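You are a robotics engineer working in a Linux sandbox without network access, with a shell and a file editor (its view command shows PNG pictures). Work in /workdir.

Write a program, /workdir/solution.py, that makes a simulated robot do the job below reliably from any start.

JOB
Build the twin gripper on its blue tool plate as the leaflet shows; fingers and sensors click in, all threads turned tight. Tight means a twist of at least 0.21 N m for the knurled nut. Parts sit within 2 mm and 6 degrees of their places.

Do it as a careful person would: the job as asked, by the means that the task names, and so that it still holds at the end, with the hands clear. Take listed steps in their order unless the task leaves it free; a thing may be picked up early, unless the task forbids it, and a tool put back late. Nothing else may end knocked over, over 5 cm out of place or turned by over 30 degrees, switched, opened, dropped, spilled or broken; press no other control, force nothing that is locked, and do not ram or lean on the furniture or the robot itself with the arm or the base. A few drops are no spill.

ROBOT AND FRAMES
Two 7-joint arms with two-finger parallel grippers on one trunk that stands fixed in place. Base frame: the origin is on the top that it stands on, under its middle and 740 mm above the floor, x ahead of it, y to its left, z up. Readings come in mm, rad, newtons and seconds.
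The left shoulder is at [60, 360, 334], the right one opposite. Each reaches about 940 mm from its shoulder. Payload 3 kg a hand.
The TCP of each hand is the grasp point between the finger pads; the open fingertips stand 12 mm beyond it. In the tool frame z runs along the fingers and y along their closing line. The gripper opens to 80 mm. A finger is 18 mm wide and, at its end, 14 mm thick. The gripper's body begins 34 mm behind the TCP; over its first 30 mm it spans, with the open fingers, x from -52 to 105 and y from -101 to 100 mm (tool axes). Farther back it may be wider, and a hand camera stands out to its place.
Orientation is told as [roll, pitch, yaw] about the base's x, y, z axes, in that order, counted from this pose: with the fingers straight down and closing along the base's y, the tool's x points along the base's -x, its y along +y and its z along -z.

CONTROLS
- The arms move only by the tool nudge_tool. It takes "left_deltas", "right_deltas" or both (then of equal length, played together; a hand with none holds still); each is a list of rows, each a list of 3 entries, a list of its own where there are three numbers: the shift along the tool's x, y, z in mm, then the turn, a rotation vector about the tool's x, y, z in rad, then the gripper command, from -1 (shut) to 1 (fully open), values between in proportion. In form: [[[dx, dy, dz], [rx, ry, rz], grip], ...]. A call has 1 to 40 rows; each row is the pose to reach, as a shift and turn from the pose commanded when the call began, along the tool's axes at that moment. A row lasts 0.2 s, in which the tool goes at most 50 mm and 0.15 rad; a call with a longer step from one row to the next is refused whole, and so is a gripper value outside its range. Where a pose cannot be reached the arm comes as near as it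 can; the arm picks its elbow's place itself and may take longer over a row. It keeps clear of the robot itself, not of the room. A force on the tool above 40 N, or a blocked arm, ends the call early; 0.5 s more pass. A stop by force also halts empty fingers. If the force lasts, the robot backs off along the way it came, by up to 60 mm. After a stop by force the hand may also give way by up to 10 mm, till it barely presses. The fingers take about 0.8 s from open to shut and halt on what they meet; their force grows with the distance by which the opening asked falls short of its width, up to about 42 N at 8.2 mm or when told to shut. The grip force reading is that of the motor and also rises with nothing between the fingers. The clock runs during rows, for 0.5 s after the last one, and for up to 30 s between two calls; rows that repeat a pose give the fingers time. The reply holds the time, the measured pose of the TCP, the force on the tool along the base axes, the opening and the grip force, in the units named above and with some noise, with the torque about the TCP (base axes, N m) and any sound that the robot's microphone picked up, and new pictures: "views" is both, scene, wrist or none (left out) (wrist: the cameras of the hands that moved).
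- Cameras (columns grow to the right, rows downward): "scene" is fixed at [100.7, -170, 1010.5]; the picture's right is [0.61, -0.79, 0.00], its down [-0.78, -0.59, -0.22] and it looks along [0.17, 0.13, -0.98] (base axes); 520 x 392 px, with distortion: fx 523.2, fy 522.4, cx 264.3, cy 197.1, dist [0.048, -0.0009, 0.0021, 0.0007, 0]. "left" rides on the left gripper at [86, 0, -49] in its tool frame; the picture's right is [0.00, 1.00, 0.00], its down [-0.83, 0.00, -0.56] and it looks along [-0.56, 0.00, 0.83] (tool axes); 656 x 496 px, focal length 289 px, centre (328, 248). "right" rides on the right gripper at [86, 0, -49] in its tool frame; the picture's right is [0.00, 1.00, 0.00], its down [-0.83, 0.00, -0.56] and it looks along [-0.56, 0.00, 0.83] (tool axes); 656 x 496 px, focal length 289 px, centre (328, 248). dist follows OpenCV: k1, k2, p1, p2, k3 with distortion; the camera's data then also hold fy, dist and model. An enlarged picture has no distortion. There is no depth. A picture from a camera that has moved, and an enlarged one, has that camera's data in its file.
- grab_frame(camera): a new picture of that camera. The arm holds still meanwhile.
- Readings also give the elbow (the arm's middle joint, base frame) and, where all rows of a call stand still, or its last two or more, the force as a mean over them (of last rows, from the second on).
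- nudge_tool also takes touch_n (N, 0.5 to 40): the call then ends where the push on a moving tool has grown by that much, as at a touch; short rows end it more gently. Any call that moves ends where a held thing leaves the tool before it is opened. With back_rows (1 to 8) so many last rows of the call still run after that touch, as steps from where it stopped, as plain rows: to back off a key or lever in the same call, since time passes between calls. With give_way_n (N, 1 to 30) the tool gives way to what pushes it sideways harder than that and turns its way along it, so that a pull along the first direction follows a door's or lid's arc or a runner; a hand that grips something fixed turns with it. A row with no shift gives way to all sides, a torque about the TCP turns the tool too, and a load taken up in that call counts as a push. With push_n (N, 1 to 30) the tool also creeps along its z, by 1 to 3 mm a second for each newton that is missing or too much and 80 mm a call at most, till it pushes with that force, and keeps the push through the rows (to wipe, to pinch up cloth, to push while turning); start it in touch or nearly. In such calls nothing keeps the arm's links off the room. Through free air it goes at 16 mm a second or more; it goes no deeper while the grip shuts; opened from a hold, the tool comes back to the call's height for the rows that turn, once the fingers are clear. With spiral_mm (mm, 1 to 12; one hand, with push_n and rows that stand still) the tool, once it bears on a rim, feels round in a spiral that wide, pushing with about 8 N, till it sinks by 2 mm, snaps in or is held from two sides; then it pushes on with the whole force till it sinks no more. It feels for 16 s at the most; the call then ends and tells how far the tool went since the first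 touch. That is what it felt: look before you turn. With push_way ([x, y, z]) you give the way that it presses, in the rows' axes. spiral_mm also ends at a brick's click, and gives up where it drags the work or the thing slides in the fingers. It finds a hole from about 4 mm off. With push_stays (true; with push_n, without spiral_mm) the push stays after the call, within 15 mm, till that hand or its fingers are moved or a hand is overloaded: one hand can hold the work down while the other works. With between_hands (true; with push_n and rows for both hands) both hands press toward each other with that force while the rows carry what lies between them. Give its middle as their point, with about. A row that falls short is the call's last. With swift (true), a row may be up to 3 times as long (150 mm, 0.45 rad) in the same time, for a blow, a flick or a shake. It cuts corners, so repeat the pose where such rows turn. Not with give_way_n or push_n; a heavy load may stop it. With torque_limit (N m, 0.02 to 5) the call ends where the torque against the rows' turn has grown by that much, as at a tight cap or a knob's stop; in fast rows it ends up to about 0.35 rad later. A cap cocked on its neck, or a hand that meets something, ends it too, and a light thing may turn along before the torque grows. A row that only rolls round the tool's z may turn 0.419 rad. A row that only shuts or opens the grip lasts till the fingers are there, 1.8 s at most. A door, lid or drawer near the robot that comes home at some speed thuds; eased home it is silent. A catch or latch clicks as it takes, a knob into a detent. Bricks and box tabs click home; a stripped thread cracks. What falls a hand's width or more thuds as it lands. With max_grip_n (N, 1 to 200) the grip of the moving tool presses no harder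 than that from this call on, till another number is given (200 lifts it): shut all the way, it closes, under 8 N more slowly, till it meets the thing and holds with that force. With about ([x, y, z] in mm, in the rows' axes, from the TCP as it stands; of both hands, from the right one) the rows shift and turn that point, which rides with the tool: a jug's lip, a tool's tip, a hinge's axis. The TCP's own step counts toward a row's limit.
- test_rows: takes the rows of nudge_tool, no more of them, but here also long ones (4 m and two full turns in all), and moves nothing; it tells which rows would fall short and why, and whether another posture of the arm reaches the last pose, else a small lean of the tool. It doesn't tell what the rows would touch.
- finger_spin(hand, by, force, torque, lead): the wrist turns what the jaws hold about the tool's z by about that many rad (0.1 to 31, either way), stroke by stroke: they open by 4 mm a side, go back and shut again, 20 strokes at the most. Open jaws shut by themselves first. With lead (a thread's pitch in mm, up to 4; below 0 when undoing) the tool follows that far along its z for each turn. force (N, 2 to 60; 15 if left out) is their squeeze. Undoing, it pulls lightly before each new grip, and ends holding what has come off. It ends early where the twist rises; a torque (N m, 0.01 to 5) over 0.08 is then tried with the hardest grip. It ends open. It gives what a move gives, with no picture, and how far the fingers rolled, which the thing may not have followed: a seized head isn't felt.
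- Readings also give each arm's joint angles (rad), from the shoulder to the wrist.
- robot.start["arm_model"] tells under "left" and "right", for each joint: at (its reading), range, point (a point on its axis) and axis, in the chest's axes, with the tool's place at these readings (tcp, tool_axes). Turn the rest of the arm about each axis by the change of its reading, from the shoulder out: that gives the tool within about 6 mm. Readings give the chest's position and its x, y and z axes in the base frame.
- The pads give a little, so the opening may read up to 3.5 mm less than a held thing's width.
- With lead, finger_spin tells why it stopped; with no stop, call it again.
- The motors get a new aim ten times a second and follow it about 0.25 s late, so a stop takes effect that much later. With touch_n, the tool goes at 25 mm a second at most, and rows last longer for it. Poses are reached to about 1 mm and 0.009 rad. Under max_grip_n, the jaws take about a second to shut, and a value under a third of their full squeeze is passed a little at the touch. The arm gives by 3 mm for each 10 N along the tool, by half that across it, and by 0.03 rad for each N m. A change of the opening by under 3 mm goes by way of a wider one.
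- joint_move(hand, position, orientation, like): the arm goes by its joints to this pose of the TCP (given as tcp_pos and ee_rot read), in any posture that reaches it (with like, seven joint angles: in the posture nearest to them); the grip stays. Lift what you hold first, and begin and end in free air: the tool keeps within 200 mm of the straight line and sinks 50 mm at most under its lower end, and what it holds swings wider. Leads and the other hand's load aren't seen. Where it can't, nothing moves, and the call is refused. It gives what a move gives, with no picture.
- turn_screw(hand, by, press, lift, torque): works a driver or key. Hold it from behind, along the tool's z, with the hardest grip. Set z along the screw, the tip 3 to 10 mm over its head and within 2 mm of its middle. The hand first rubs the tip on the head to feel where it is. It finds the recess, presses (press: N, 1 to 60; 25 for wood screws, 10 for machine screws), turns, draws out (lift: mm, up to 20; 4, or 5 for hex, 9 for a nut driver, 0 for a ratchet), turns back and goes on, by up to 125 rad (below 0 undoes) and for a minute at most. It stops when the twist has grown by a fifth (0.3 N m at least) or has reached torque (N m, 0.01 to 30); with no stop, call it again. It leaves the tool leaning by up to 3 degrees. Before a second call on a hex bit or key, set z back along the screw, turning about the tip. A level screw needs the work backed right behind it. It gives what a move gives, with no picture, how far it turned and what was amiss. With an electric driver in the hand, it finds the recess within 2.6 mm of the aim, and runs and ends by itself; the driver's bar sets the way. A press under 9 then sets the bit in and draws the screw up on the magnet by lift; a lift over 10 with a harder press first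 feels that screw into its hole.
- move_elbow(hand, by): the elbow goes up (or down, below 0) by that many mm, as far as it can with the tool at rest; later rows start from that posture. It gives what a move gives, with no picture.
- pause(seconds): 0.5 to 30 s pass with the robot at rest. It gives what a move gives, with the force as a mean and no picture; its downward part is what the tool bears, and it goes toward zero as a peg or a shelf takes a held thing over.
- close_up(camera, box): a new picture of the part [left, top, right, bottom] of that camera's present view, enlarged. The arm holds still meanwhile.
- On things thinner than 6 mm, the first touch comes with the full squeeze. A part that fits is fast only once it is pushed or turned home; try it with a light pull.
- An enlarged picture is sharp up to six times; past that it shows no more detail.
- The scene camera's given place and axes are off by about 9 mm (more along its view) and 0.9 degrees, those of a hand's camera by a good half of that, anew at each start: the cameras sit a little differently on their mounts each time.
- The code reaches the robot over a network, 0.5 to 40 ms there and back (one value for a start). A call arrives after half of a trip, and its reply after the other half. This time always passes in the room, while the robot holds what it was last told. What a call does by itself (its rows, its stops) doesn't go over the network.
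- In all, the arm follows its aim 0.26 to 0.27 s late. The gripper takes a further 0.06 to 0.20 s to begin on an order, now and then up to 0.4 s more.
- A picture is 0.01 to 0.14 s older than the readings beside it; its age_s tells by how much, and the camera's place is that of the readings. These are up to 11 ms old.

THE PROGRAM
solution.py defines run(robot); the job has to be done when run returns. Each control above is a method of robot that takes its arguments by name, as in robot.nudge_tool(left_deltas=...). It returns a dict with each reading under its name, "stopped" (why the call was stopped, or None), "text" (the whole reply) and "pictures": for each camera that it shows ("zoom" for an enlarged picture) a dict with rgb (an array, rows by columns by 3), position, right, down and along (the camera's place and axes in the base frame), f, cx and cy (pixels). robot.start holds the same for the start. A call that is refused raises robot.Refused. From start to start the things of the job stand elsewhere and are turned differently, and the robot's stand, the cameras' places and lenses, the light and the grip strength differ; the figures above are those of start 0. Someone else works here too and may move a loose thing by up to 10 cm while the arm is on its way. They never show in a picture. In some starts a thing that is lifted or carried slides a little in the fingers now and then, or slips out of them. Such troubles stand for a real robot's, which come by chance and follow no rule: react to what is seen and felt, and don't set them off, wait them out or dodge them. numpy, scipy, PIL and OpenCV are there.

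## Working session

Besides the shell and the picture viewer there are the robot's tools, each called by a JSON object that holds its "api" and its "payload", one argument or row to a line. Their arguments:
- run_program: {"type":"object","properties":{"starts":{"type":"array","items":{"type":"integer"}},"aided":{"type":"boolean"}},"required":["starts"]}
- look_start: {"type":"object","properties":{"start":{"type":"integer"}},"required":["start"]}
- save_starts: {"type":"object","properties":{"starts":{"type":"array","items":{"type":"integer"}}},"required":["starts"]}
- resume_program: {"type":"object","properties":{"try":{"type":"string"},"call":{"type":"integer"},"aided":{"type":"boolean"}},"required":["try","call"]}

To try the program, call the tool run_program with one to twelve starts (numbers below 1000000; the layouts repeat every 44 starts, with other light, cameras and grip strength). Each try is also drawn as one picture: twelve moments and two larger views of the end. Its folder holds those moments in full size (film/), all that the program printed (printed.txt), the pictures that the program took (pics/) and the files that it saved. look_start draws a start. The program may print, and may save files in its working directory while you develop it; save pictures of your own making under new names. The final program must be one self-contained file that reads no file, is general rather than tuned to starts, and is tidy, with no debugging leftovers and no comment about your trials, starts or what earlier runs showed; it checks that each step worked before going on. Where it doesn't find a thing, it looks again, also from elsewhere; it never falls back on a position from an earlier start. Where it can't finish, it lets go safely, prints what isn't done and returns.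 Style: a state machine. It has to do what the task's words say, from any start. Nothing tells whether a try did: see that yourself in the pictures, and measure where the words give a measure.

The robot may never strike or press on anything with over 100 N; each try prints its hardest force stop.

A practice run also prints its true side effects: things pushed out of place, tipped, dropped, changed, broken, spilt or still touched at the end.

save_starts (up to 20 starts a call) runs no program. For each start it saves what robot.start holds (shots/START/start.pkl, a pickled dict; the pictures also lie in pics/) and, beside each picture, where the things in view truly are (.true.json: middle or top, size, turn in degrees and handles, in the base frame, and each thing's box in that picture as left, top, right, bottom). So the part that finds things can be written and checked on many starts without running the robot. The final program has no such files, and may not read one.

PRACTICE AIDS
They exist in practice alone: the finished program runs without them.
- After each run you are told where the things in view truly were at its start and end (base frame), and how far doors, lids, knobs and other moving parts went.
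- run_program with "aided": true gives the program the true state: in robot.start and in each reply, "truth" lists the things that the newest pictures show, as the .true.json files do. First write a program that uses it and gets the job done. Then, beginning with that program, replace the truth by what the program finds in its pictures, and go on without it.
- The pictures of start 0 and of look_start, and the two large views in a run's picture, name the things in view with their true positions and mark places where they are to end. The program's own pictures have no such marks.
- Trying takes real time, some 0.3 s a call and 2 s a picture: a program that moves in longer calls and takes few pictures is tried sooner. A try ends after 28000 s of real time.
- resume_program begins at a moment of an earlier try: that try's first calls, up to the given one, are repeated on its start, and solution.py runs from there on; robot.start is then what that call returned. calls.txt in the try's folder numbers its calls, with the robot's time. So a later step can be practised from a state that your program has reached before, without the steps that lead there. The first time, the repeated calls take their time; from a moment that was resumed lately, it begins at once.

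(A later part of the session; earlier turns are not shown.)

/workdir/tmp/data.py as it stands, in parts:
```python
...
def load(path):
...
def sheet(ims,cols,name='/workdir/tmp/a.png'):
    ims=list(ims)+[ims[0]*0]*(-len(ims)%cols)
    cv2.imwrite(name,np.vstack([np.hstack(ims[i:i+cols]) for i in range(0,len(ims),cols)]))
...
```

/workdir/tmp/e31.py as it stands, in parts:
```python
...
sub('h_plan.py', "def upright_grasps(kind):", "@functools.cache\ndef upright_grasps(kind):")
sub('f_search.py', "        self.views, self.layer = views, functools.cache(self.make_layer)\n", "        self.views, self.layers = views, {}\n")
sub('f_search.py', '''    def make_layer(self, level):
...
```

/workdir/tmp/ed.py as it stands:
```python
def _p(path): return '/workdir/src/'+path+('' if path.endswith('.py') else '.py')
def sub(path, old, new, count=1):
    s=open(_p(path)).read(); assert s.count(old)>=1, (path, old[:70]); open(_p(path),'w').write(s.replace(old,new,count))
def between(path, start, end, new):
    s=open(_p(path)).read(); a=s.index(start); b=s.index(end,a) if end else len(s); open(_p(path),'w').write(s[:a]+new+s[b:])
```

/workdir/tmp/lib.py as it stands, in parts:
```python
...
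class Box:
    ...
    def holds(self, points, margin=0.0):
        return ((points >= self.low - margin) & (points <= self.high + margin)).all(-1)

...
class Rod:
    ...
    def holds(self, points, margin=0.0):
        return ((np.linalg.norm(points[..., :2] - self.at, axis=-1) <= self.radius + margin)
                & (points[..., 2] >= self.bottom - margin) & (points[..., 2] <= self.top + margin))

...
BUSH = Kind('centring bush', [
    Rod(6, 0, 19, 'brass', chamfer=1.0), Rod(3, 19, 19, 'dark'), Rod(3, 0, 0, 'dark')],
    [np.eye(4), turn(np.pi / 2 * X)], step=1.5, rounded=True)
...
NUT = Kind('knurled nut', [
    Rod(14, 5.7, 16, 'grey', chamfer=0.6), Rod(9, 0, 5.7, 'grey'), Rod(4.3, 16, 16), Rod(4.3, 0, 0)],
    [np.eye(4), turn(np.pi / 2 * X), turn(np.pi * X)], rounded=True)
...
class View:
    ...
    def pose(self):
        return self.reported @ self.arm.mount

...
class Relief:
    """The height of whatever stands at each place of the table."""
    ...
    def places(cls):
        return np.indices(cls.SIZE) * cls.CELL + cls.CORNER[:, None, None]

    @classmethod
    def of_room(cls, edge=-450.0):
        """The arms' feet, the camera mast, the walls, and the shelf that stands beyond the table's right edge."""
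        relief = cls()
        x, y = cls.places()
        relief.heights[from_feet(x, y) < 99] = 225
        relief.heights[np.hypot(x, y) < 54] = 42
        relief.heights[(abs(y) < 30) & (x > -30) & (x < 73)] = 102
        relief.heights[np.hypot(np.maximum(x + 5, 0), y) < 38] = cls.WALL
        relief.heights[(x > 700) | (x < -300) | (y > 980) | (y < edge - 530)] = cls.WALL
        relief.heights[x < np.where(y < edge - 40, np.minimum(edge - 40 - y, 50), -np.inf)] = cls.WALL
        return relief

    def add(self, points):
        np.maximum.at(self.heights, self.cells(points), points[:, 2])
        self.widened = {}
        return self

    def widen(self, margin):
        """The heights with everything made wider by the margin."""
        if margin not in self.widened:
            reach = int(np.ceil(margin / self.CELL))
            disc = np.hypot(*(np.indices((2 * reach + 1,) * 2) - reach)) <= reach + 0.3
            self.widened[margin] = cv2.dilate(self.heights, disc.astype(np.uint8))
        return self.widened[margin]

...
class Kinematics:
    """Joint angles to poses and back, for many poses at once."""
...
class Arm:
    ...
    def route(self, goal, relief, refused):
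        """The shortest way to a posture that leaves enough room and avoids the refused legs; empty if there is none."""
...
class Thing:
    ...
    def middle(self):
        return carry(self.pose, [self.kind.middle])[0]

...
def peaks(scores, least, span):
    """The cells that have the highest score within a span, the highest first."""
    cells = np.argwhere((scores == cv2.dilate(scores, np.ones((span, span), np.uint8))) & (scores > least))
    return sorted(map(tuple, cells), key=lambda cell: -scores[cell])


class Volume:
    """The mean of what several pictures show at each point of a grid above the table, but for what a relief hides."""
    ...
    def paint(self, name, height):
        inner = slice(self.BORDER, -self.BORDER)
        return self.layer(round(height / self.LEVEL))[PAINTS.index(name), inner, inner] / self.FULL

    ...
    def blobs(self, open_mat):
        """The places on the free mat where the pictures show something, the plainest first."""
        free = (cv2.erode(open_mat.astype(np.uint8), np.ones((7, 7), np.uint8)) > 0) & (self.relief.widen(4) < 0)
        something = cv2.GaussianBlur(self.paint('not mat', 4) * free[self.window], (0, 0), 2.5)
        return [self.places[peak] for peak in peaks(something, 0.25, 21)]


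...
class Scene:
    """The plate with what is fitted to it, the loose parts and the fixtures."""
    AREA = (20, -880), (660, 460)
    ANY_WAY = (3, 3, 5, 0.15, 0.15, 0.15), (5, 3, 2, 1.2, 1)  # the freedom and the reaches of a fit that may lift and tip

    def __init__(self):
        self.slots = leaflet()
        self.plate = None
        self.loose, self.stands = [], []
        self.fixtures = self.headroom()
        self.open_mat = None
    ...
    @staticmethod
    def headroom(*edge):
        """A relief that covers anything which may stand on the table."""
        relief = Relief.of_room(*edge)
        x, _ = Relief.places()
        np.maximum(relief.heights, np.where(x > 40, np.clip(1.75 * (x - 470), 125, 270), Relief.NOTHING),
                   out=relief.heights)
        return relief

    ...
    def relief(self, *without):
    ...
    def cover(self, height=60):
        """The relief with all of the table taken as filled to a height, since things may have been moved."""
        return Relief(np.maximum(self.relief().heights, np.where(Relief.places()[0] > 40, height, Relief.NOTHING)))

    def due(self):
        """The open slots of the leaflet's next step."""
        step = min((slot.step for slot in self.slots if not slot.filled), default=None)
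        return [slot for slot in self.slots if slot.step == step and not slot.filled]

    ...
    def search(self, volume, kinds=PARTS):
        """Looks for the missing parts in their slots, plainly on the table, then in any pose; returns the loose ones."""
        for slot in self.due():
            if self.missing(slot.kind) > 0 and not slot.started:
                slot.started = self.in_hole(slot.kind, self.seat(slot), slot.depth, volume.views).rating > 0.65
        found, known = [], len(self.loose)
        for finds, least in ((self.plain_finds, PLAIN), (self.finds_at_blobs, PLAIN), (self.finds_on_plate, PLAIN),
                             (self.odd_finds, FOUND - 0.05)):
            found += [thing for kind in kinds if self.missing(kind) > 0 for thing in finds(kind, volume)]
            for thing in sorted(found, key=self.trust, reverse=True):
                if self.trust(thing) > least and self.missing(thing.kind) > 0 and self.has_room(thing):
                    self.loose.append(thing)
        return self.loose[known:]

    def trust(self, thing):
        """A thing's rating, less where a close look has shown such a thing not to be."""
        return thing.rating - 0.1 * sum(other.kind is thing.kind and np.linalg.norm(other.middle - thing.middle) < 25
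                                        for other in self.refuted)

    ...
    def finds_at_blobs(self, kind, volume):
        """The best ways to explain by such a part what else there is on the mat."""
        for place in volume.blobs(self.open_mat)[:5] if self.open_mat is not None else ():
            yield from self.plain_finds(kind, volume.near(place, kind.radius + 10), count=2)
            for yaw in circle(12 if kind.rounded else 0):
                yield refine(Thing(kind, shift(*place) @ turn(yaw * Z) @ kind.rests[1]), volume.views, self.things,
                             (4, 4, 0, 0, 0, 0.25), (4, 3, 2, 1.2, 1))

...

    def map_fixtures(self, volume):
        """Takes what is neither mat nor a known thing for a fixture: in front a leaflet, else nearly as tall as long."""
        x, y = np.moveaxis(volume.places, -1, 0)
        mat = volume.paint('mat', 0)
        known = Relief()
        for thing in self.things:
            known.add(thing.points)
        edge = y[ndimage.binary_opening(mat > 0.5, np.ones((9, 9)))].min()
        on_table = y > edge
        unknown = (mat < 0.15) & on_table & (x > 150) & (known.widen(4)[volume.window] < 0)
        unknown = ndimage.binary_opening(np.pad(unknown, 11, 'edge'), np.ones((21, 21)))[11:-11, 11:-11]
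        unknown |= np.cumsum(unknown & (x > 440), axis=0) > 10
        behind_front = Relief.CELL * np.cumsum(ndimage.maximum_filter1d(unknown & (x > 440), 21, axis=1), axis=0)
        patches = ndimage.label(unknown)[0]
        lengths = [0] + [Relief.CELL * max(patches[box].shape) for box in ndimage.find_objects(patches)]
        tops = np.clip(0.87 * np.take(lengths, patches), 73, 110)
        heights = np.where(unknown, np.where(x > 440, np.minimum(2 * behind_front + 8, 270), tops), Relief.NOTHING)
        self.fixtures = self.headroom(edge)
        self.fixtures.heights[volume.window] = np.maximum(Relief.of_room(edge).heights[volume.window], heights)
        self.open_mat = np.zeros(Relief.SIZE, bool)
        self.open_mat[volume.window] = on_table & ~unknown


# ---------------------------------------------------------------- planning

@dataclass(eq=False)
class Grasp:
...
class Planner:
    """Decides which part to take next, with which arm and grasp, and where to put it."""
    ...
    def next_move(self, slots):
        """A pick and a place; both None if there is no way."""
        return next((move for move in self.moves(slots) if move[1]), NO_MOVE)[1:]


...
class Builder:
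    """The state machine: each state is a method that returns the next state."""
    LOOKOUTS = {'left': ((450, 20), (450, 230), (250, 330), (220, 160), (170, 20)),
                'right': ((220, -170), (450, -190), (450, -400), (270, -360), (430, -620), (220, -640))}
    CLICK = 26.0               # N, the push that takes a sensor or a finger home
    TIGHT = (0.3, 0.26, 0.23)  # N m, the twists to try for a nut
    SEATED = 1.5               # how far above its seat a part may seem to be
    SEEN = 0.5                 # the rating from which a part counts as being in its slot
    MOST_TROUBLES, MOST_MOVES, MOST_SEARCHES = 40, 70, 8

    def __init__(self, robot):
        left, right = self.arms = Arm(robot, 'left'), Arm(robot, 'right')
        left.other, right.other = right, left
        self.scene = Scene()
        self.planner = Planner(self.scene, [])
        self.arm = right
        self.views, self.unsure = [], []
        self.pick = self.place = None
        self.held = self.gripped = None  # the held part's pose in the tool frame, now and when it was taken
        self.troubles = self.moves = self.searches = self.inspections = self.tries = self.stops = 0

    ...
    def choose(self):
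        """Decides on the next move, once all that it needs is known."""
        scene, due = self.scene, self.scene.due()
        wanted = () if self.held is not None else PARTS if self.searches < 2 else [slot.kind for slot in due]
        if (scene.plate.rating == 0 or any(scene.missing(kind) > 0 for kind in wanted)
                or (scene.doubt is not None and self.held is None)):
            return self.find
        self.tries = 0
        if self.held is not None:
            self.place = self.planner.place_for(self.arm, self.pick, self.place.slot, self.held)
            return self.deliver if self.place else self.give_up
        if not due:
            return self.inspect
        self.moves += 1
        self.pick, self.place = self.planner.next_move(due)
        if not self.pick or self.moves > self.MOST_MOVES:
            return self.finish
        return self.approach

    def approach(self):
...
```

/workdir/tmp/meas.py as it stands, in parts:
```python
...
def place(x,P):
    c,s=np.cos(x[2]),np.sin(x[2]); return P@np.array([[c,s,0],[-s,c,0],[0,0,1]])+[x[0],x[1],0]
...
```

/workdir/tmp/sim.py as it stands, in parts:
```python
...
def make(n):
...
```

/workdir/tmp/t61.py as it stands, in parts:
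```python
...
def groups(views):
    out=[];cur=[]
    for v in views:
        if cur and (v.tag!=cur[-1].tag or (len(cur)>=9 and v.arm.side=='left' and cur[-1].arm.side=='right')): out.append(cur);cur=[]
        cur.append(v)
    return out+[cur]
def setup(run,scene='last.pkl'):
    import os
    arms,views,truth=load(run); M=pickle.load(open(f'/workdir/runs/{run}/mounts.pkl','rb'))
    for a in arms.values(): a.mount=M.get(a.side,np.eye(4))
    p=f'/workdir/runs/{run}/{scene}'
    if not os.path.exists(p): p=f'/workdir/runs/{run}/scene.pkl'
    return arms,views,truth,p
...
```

View /workdir/tmp/a.png

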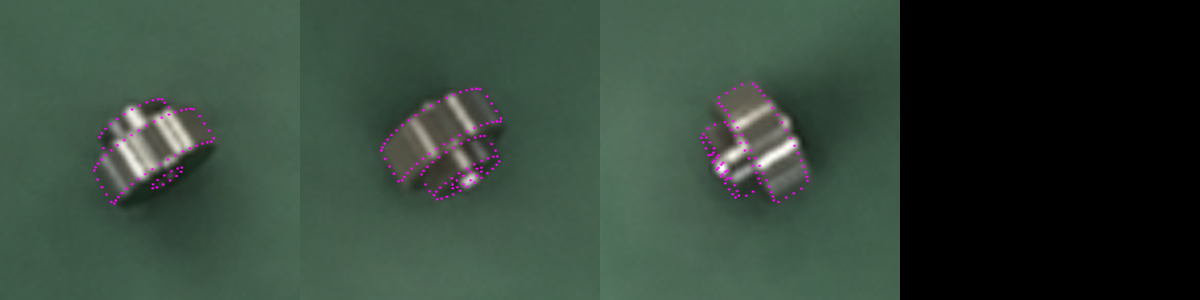

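```bash
cd /workdir/tmp; cat > e4.py <<'EOF'
from ed import *
sub('d_space', "def of_room(cls, edge=-450.0):", "def of_room(cls, edge=-450.0, wall=700.0):")
sub('d_space', "(x > 700) | (x < -300)", "(x > wall) | (x < -300)")
sub('g_scene', "(660, 460)", "(744, 460)")
sub('g_scene', """    def headroom(*edge):""", """    def headroom(*bounds):""")
sub('g_scene', "Relief.of_room(*edge)", "Relief.of_room(*bounds)")
sub('g_scene', """        edge = y[ndimage.binary_opening(mat > 0.5, np.ones((9, 9)))].min()
        on_table = y > edge
        unknown = (mat < 0.15) & on_table & (x > 150) & (known.widen(4)[volume.window] < 0)
        unknown = ndimage.binary_opening(np.pad(unknown, 11, 'edge'), np.ones((21, 21)))[11:-11, 11:-11]
""", """        bare = ndimage.binary_opening(mat > 0.5, np.ones((9, 9)))
        edge, wall = y[bare].min(), max(x[bare].max(), 700)
        on_table = (y > edge) & (x < x[bare].max())
        covered = (mat < 0.15) & on_table & (x > 150) & (known.widen(4)[volume.window] < 0)
        unknown = ndimage.binary_opening(np.pad(covered, 11, 'edge'), np.ones((21, 21)))[11:-11, 11:-11]
        feet = covered & ndimage.maximum_filter(unknown, 31)
""")
sub('g_scene', """        self.fixtures = self.headroom(edge)
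        self.fixtures.heights[volume.window] = np.maximum(Relief.of_room(edge).heights[volume.window], heights)""",
"""        self.fixtures = self.headroom(edge, wall)
        self.fixtures.heights[volume.window] = np.maximum(Relief.of_room(edge, wall).heights[volume.window], heights)""")
sub('g_scene', "on_table & ~unknown", "on_table & ~unknown & ~feet")
sub('g_scene', """        found, known = [], len(self.loose)
""", """        found, known, blobs = [], len(self.loose), volume.blobs(self.open_mat)

        def rank(thing):
            return self.trust(thing) + 0.1 * any(np.linalg.norm(thing.middle[:2] - blob) < 12 for blob in blobs)

""")
sub('g_scene', "sorted(found, key=self.trust, reverse=True)", "sorted(found, key=rank, reverse=True)")
sub('g_scene', "for place in volume.blobs(self.open_mat)[:5] if self.open_mat is not None else ():", "for place in volume.blobs(self.open_mat):")
sub('f_search', """        free = (cv2.erode(open_mat""", """        if open_mat is None:
            return []
        free = (cv2.erode(open_mat""")
sub('f_search', "for peak in peaks(something, 0.25, 21)]", "for peak in peaks(something, 0.25, 21)[:5]]")
sub('i_build', """        if not self.pick or self.moves > self.MOST_MOVES:
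            return self.finish
        return self.approach
""", """        if self.moves > self.MOST_MOVES:
            return self.finish
        return self.approach if self.pick else self.reconsider

    def reconsider(self):
        \"\"\"With no way to the parts that are due: forgets them and looks again, since they may have been misjudged.\"\"\"
        scene = self.scene
        doubted = [thing for thing in scene.loose if any(slot.kind is thing.kind for slot in scene.due())]
        scene.loose = [thing for thing in scene.loose if thing not in doubted]
        scene.refuted += [thing for thing in doubted if not thing.plain]
        self.impasses += 1
        return self.find if self.impasses < self.MOST_IMPASSES else self.finish
""")
sub('i_build', "MOST_TROUBLES, MOST_MOVES, MOST_SEARCHES = 40, 70, 8", "MOST_TROUBLES, MOST_MOVES, MOST_SEARCHES, MOST_IMPASSES = 40, 70, 8, 4")
sub('i_build', "self.troubles = self.moves = self.searches = self.inspections", "self.troubles = self.moves = self.searches = self.impasses = self.inspections")
EOF
python e4.py; cat t76.py; cat > t88.py <<'EOF'
from t61 import *
import warnings; warnings.simplefilter('ignore')
ims=[]
for run in sys.argv[1:]:
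    arms,views,truth,p=setup(run,'scene.pkl'); _,S=make(p); t0=time.time()
    vol=Volume([v for v in views if v.tag=='survey'],*Scene.AREA); S.map_fixtures(vol)
    h=S.fixtures.heights; x,y=Relief.places()
    print(run,'wall',x[(h<2000)&(abs(y)<100)].max(),round(time.time()-t0))
    im=np.dstack([np.clip(h,0,255),S.open_mat*120+np.clip(h,0,135),np.clip(h,0,255)]).astype(np.uint8)[vol.window]
    im[...,2]=np.maximum(im[...,2],(vol.paint('mat',0)<0.15)*200)
    ims.append(im[::-1,::-1])
    pickle.dump((S.fixtures.heights,S.open_mat),open(f'/tmp/fix_{run}.pkl','wb'))
sheet(ims,2)
EOF
timeout 500 python t88.py 034_start276 034_start307 034_start346 034_start268 033_start285 034_start264
```

```text
# take_stock benchmark
from t61 import *
import warnings; warnings.simplefilter('ignore')
for run in sys.argv[1:]:
    arms,views,truth,p=setup(run,'scene.pkl'); _,S0=make(p)
    first=next(i for i,v in enumerate(views) if v.tag=='calibrate'); V=views[:first]
    S=Scene(); S.plate=Thing(PLATE,S0.plate.pose,0.8); t0=time.time(); vol=Volume(V,*Scene.AREA); S.find_stands(vol); S.search(vol); S.map_fixtures(vol)
    out=[]
    for t in S.loose:
        d=min([np.linalg.norm(t.middle[:2]-x['centre'][:2]) for x in truth if x['name']==t.kind.name])
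        out.append(f"{t.kind.name.replace(' finger','').split()[-1][:3]}{t.rating*100:.0f}"+('' if d<4 else f'!{d:.0f}'))
    x,y=Relief.places()
    print(run,len(S.stands),len(S.loose),' '.join(out),'blobs',[b.tolist() for b in Volume(V,*Scene.AREA,S.relief()).blobs(S.open_mat)[:5]],round(time.time()-t0),flush=True)
034_start276 wall 732.0 1
034_start307 wall 732.0 1
034_start346 wall 700.0 1
034_start268 wall 732.0 1
033_start285 wall 700.0 1
034_start264 wall 734.0 1
```

View /workdir/tmp/a.png

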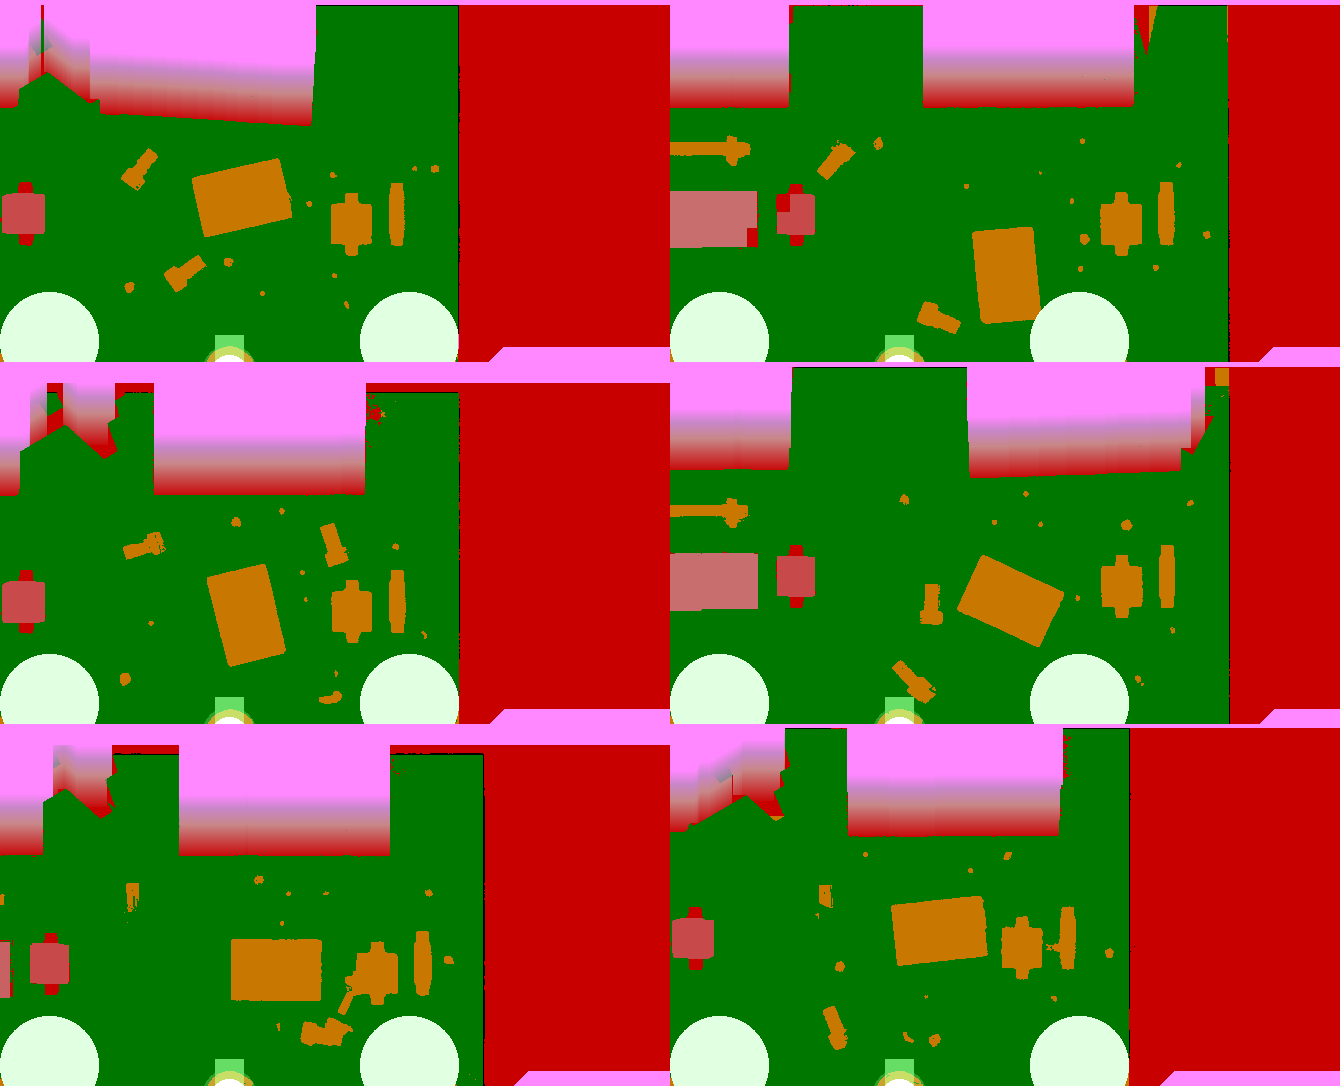

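```bash
cd /workdir/tmp; cat > e5.py <<'EOF'
from ed import *
between('g_scene', "    def map_fixtures", None, '''    def map_fixtures(self, volume):
        """Maps what is neither mat nor a known thing: leaflets in front, tall blocks, and low clutter."""
        x, y = np.moveaxis(volume.places, -1, 0)
        mat, known = volume.paint('mat', 0), Relief().add(np.vstack([thing.points for thing in self.things]))
        bare = ndimage.binary_opening(mat > 0.5, np.ones((9, 9)))
        bounds = y[bare].min(), max(x[bare].max(), 700)
        on_table = (y > y[bare].min()) & (x < x[bare].max())

        def covered(margin, width):
            cells = (mat < 0.15) & on_table & (x > 150) & (known.widen(margin)[volume.window] < 0)
            return ndimage.maximum_filter(ndimage.minimum_filter(cells, width), width)

        def lengths(cells):
            patches = ndimage.label(cells)[0]
            return Relief.CELL * np.take([0] + [max(patches[box].shape) for box in ndimage.find_objects(patches)], patches)

        blocks, clutter = covered(4, 21), lengths(covered(24, 5)) > 100
        blocks |= np.cumsum(blocks & (x > 440), axis=0) > 10
        behind_front = Relief.CELL * np.cumsum(ndimage.maximum_filter1d(blocks & (x > 440), 21, axis=1), axis=0)
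        tops = np.where(x > 440, np.minimum(2 * behind_front + 8, 270), np.clip(0.87 * lengths(blocks), 73, 110))
        heights = np.select([blocks, clutter], [tops, 40], Relief.NOTHING)
        self.fixtures = self.headroom(*bounds)
        self.fixtures.heights[volume.window] = np.maximum(Relief.of_room(*bounds).heights[volume.window], heights)
        self.open_mat = np.zeros(Relief.SIZE, bool)
        self.open_mat[volume.window] = on_table & ~blocks & ~clutter
''')
sub('i_build', "((450, 20), (450, 230), (250, 330)", "((450, 20), (450, 200), (500, 360), (250, 330)")
EOF
python e5.py; timeout 500 python t88.py 034_start276 034_start307 034_start346 034_start268 033_start285 033_start266
```

```text
034_start276 wall 732.0 1
034_start307 wall 732.0 1
034_start346 wall 700.0 1
034_start268 wall 732.0 1
033_start285 wall 700.0 1
033_start266 wall 732.0 1
```

View /workdir/tmp/a.png

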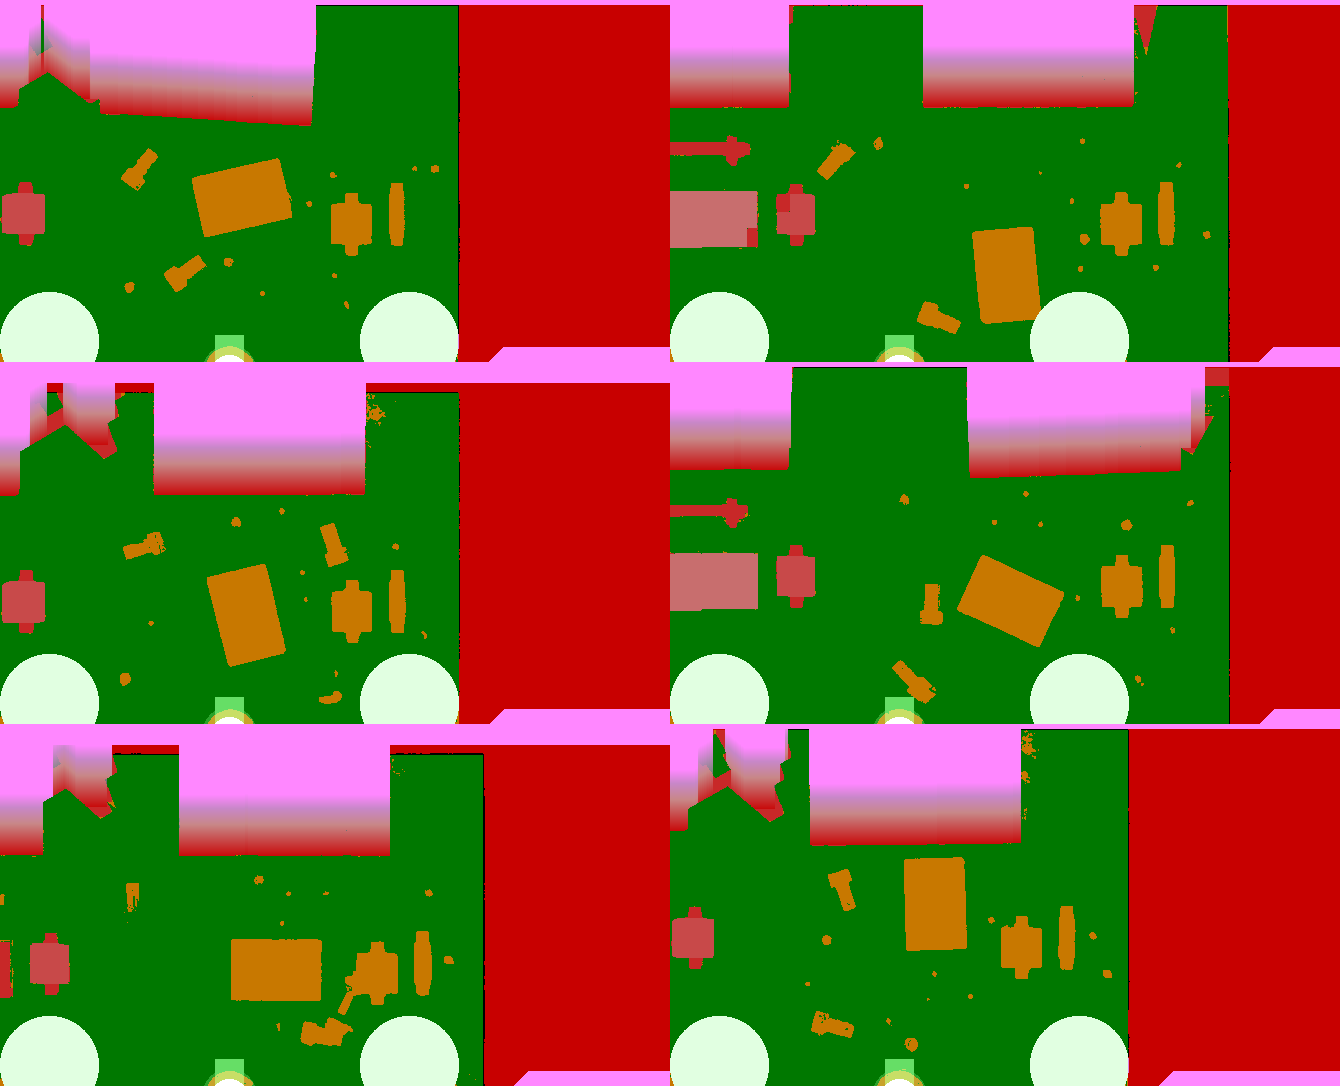

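```bash
cd /workdir/tmp; cat > t89.py <<'EOF'
from t61 import *
import warnings; warnings.simplefilter('ignore')
for run,first,kind in (('034_start307',333,NUT),('034_start276',185,BUSH)):
  arms,views,truth,p=setup(run)
  for g in [g for g in groups(views) if g[0].tag=='find' and g[0].n>first][:3]:
    A,S=make(p); S.loose=[t for t in S.loose if t.kind is not kind]; h,S.open_mat=pickle.load(open(f'/tmp/fix_{run}.pkl','rb')); S.fixtures=Relief(h)
    t0=time.time(); vol=Volume(g,*Scene.AREA,S.relief())
    print(run,g[0].n,len(g),'found',[(t.middle.round().tolist(),round(t.rating,2),round(float(t.pose[2,2]),1)) for t in S.search(vol)],round(time.time()-t0),flush=True)
  for a in A: a.joints=Kinematics.PARKED.copy()
  P=Planner(S,A); t0=time.time(); pick,place=P.next_move(S.due())
  print(pick and (pick.arm.side,pick.thing.middle,np.degrees(pick.grasp.lean),pick.grasp.width,pick.merit,(pick.pose@pick.grasp.pose)[:3,2],place.pose[:3,2:].T,place.merit,len(pick.arm.route(pick.hover,S.cover(),[]))),time.time()-t0)
EOF
timeout 550 python t89.py
```

```text
034_start307 337 3 found [([403.0, -52.0, 14.0], 0.58, 0.0)] 7
034_start307 351 11 found [([402.0, -52.0, 14.0], 0.61, 0.0)] 14
034_start307 385 11 found [([440.0, 296.0, 22.0], 0.61, 0.9)] 14
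('left', array([440.27, 296.33,  21.97]), np.float64(37.499999999999986), 28, np.float64(0.0054250213160159265), array([-0.07,  0.2 , -0.98]), array([[  0.,   0.,   1.],
       [282.,   8.,   0.]]), np.float64(1.0), 2) 18.29080867767334
034_start276 190 16 found [([675.0, -277.0, 6.0], 0.81, 0.0)] 5
034_start276 232 9 found [([675.0, -277.0, 6.0], 0.56, 0.0)] 8
034_start276 256 9 found [([675.0, -278.0, 6.0], 0.7, 0.0)] 7
('right', array([ 674.8 , -277.75,    6.  ]), np.float64(105.00000000000004), 12, np.float64(0.03507002769414705), array([ 0.24,  0.09, -0.97]), array([[  1. ,  -0. ,   0. ],
       [262.5, 174. ,   6. ]]), np.float64(0.8366600265340756), 1) 9.17243766784668
```

```bash
cd /workdir/tmp; cat > t90.py <<'EOF'
from t61 import *
import warnings; warnings.simplefilter('ignore')
run='034_start307'
arms,views,truth,p=setup(run)
for g in [g for g in groups(views) if g[0].tag=='find' and g[0].n>333]:
    A,S=make(p); S.loose=[t for t in S.loose if t.kind is not NUT]; h,S.open_mat=pickle.load(open(f'/tmp/fix_{run}.pkl','rb')); S.fixtures=Relief(h)
    vol=Volume(g,*Scene.AREA,S.relief()); print(vol.blobs(S.open_mat))
    print([(t.middle.round().tolist(),round(t.rating,2)) for t in sorted(S.finds_at_blobs(NUT,vol),key=lambda t:-t.rating)[:4]])
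    c=Relief.cells(np.array([402,-52.])); print(vol.paint('not mat',4)[c[0]-vol.window[0].start,c[1]-vol.window[1].start])
c=Relief.cells(np.array([440,296.])); print(S.open_mat[c[0]-10:c[0]+10:2,c[1]-10:c[1]+10].astype(int))
EOF
timeout 550 python t90.py
```

```text
[array([404., -54.]), array([230., 276.]), array([188., 326.]), array([204., 408.]), array([718., -32.])]
[([403.0, -52.0, 14.0], 0.58), ([720.0, -32.0, 14.0], 0.56), ([716.0, -33.0, 14.0], 0.56), ([718.0, -33.0, 14.0], 0.51)]
0.9375
[array([404., -54.]), array([420., 438.]), array([720., 132.]), array([ 622., -480.]), array([450., 290.])]
[([402.0, -52.0, 14.0], 0.61), ([622.0, -483.0, 14.0], 0.44), ([447.0, 289.0, 14.0], 0.43), ([403.0, -55.0, 14.0], 0.42)]
0.9375
[array([406., -54.]), array([ 622., -480.]), array([422., 400.]), array([422., 438.])]
[([406.0, -55.0, 14.0], 0.4), ([405.0, -55.0, 14.0], 0.4), ([620.0, -478.0, 14.0], 0.38), ([406.0, -54.0, 14.0], 0.38)]
0.875
[[1 1 1 1 1 1 1 1 1 1 1 1 1 1 1 1 1 1 1 1]
 [1 1 1 1 1 1 1 1 1 1 1 1 1 1 1 1 1 1 1 1]
 [1 1 1 1 1 1 1 1 1 1 1 1 1 1 1 1 1 1 1 1]
 [1 1 1 1 1 1 1 1 1 1 1 1 1 1 1 1 1 0 0 0]
 [1 1 1 1 1 1 1 1 1 1 1 1 0 0 0 0 0 0 0 0]
 [1 1 1 1 1 1 1 1 1 1 1 1 0 0 0 0 0 0 0 0]
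 [1 1 1 1 1 1 1 1 1 1 1 1 0 0 0 0 0 0 0 0]
 [1 1 1 1 1 1 1 1 1 1 1 1 0 0 0 0 0 0 0 0]
 [1 1 1 1 1 1 1 1 1 1 1 1 0 0 0 0 0 0 0 0]
 [1 1 1 1 1 1 1 1 1 1 1 1 1 1 0 0 0 0 0 0]]
```

```bash
cd /workdir/tmp; cat > e6.py <<'EOF'
from ed import *
sub('g_scene', "cells = (mat < 0.15) & on_table & (x > 150) & (known", "cells = ndimage.binary_fill_holes((mat < 0.15) & on_table & (x > 150)) & (known")
EOF
python e6.py; python t88.py 034_start307 034_start268 033_start266 033_start285; timeout 300 python t90.py | tail -11; cat > t91.py <<'EOF'
# dataset of hold sightings
from t61 import *
out=[]
for d in sorted(glob.glob('/workdir/runs/03[4-9]_start*')):
    run=d.split('/')[-1]
    try: H=pickle.load(open(d+'/holds.pkl','rb'))
    except OSError: continue
    arms,views,truth,p=setup(run); V={v.n:v for v in views}
    for n,kind,gripped,held,tries,lean,w,tr,tag in H:
        v=V[n]; v.arm=type('A',(),{})() if 0 else v.arm
        out.append(dict(run=run,n=n,kind=kind,gripped=gripped,held=held,tries=tries,lean=lean,w=w,tr=tr,tag=tag,rgb=cv2.imencode('.png',v.rgb)[1],mount=v.arm.mount,opening=v.opening,focal=v.focal,centre=v.centre,reported=v.reported,tool=v.tool))
pickle.dump(out,open('holds_all.pkl','wb')); print(len(out), sum(o['lean']>0.6 for o in out))
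EOF
timeout 400 python t91.py
```

```text
034_start307 wall 732.0 1
034_start268 wall 732.0 1
033_start266 wall 732.0 1
033_start285 wall 700.0 0
0.875
[[1 1 1 1 1 1 1 1 1 1 1 1 1 1 1 1 1 1 1 1]
 [1 1 1 1 1 1 1 1 1 1 1 1 1 1 1 1 1 1 1 1]
 [1 1 1 1 1 1 1 1 1 1 1 1 1 1 1 1 1 1 1 1]
 [1 1 1 1 1 1 1 1 1 1 1 1 1 1 1 1 1 0 0 0]
 [1 1 1 1 1 1 1 1 1 1 1 1 0 0 0 0 0 0 0 0]
 [1 1 1 1 1 1 1 1 1 1 1 1 0 0 0 0 0 0 0 0]
 [1 1 1 1 1 1 1 1 1 1 1 1 0 0 0 0 0 0 0 0]
 [1 1 1 1 1 1 1 1 1 1 1 1 0 0 0 0 0 0 0 0]
 [1 1 1 1 1 1 1 1 1 1 1 1 0 0 0 0 0 0 0 0]
 [1 1 1 1 1 1 1 1 1 1 1 1 1 1 0 0 0 0 0 0]]
291 24
```

```bash
cd /workdir && wc -l src/*.py && ls tmp | head -150 | tr '\n' ' '
```

```text
    88 src/a_head.py
   228 src/b_shapes.py
   206 src/c_vision.py
   192 src/d_space.py
   260 src/e_arm.py
   147 src/f_search.py
   286 src/g_scene.py
   450 src/h_plan.py
   555 src/i_build.py
  2412 total
a.png a1.png b.png base.py cal.pkl cal_r0.npy col.npy d1.py d2.py d3.py data.py dbg.py e0.py e1.py e2.py e3.py e30.py e31.py e32.py e4.py e5.py e6.py e60.py e61.py e62.py e63.py e64.py ed.py fail_73600.pkl fail_73927.pkl fail_74186.pkl fit.py fit2.py fit3.py fp.py holds_all.pkl ins.pkl ins.py jm.py jm2.py kin.py l8.txt lay.py lb.py leaf.py lean.py lf.py lf2.py lg.sh lib.py m0.png m1.png m1.py m2.py m3.py marg.py marg2.py mast.py meas.py mkscene.py mont.py o1.txt o2.txt p1.prof p2.prof park.py pl.py prof.out prof.py r1.py r2.py r3.py r4.py r4.txt r5.py r6.py r7.py reach.py ref.py s1.txt s2.txt scenes seq.py show.py sim.py src028 src032 src_022 src_v1 st.py st2.py t0.py t1.py t2.py t3.py t4.py t41.py t5.py t50.py t51.py t52.py t53.py t54.py t55.py t56.py t57.py t6.py t60.py t61.py t62.py t63.py t64.py t65.py t66.py t67.py t68.py t69.py t7.py t70.py t71.py t72.py t73.py t74.py t75.py t76.py t77.py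 t78.py t80.py t81.py t82.py t83.py t84.py t85.py t86.py t87.py t88.py t89.py t90.py t91.py top.py why.py why2.py why3.py 
```

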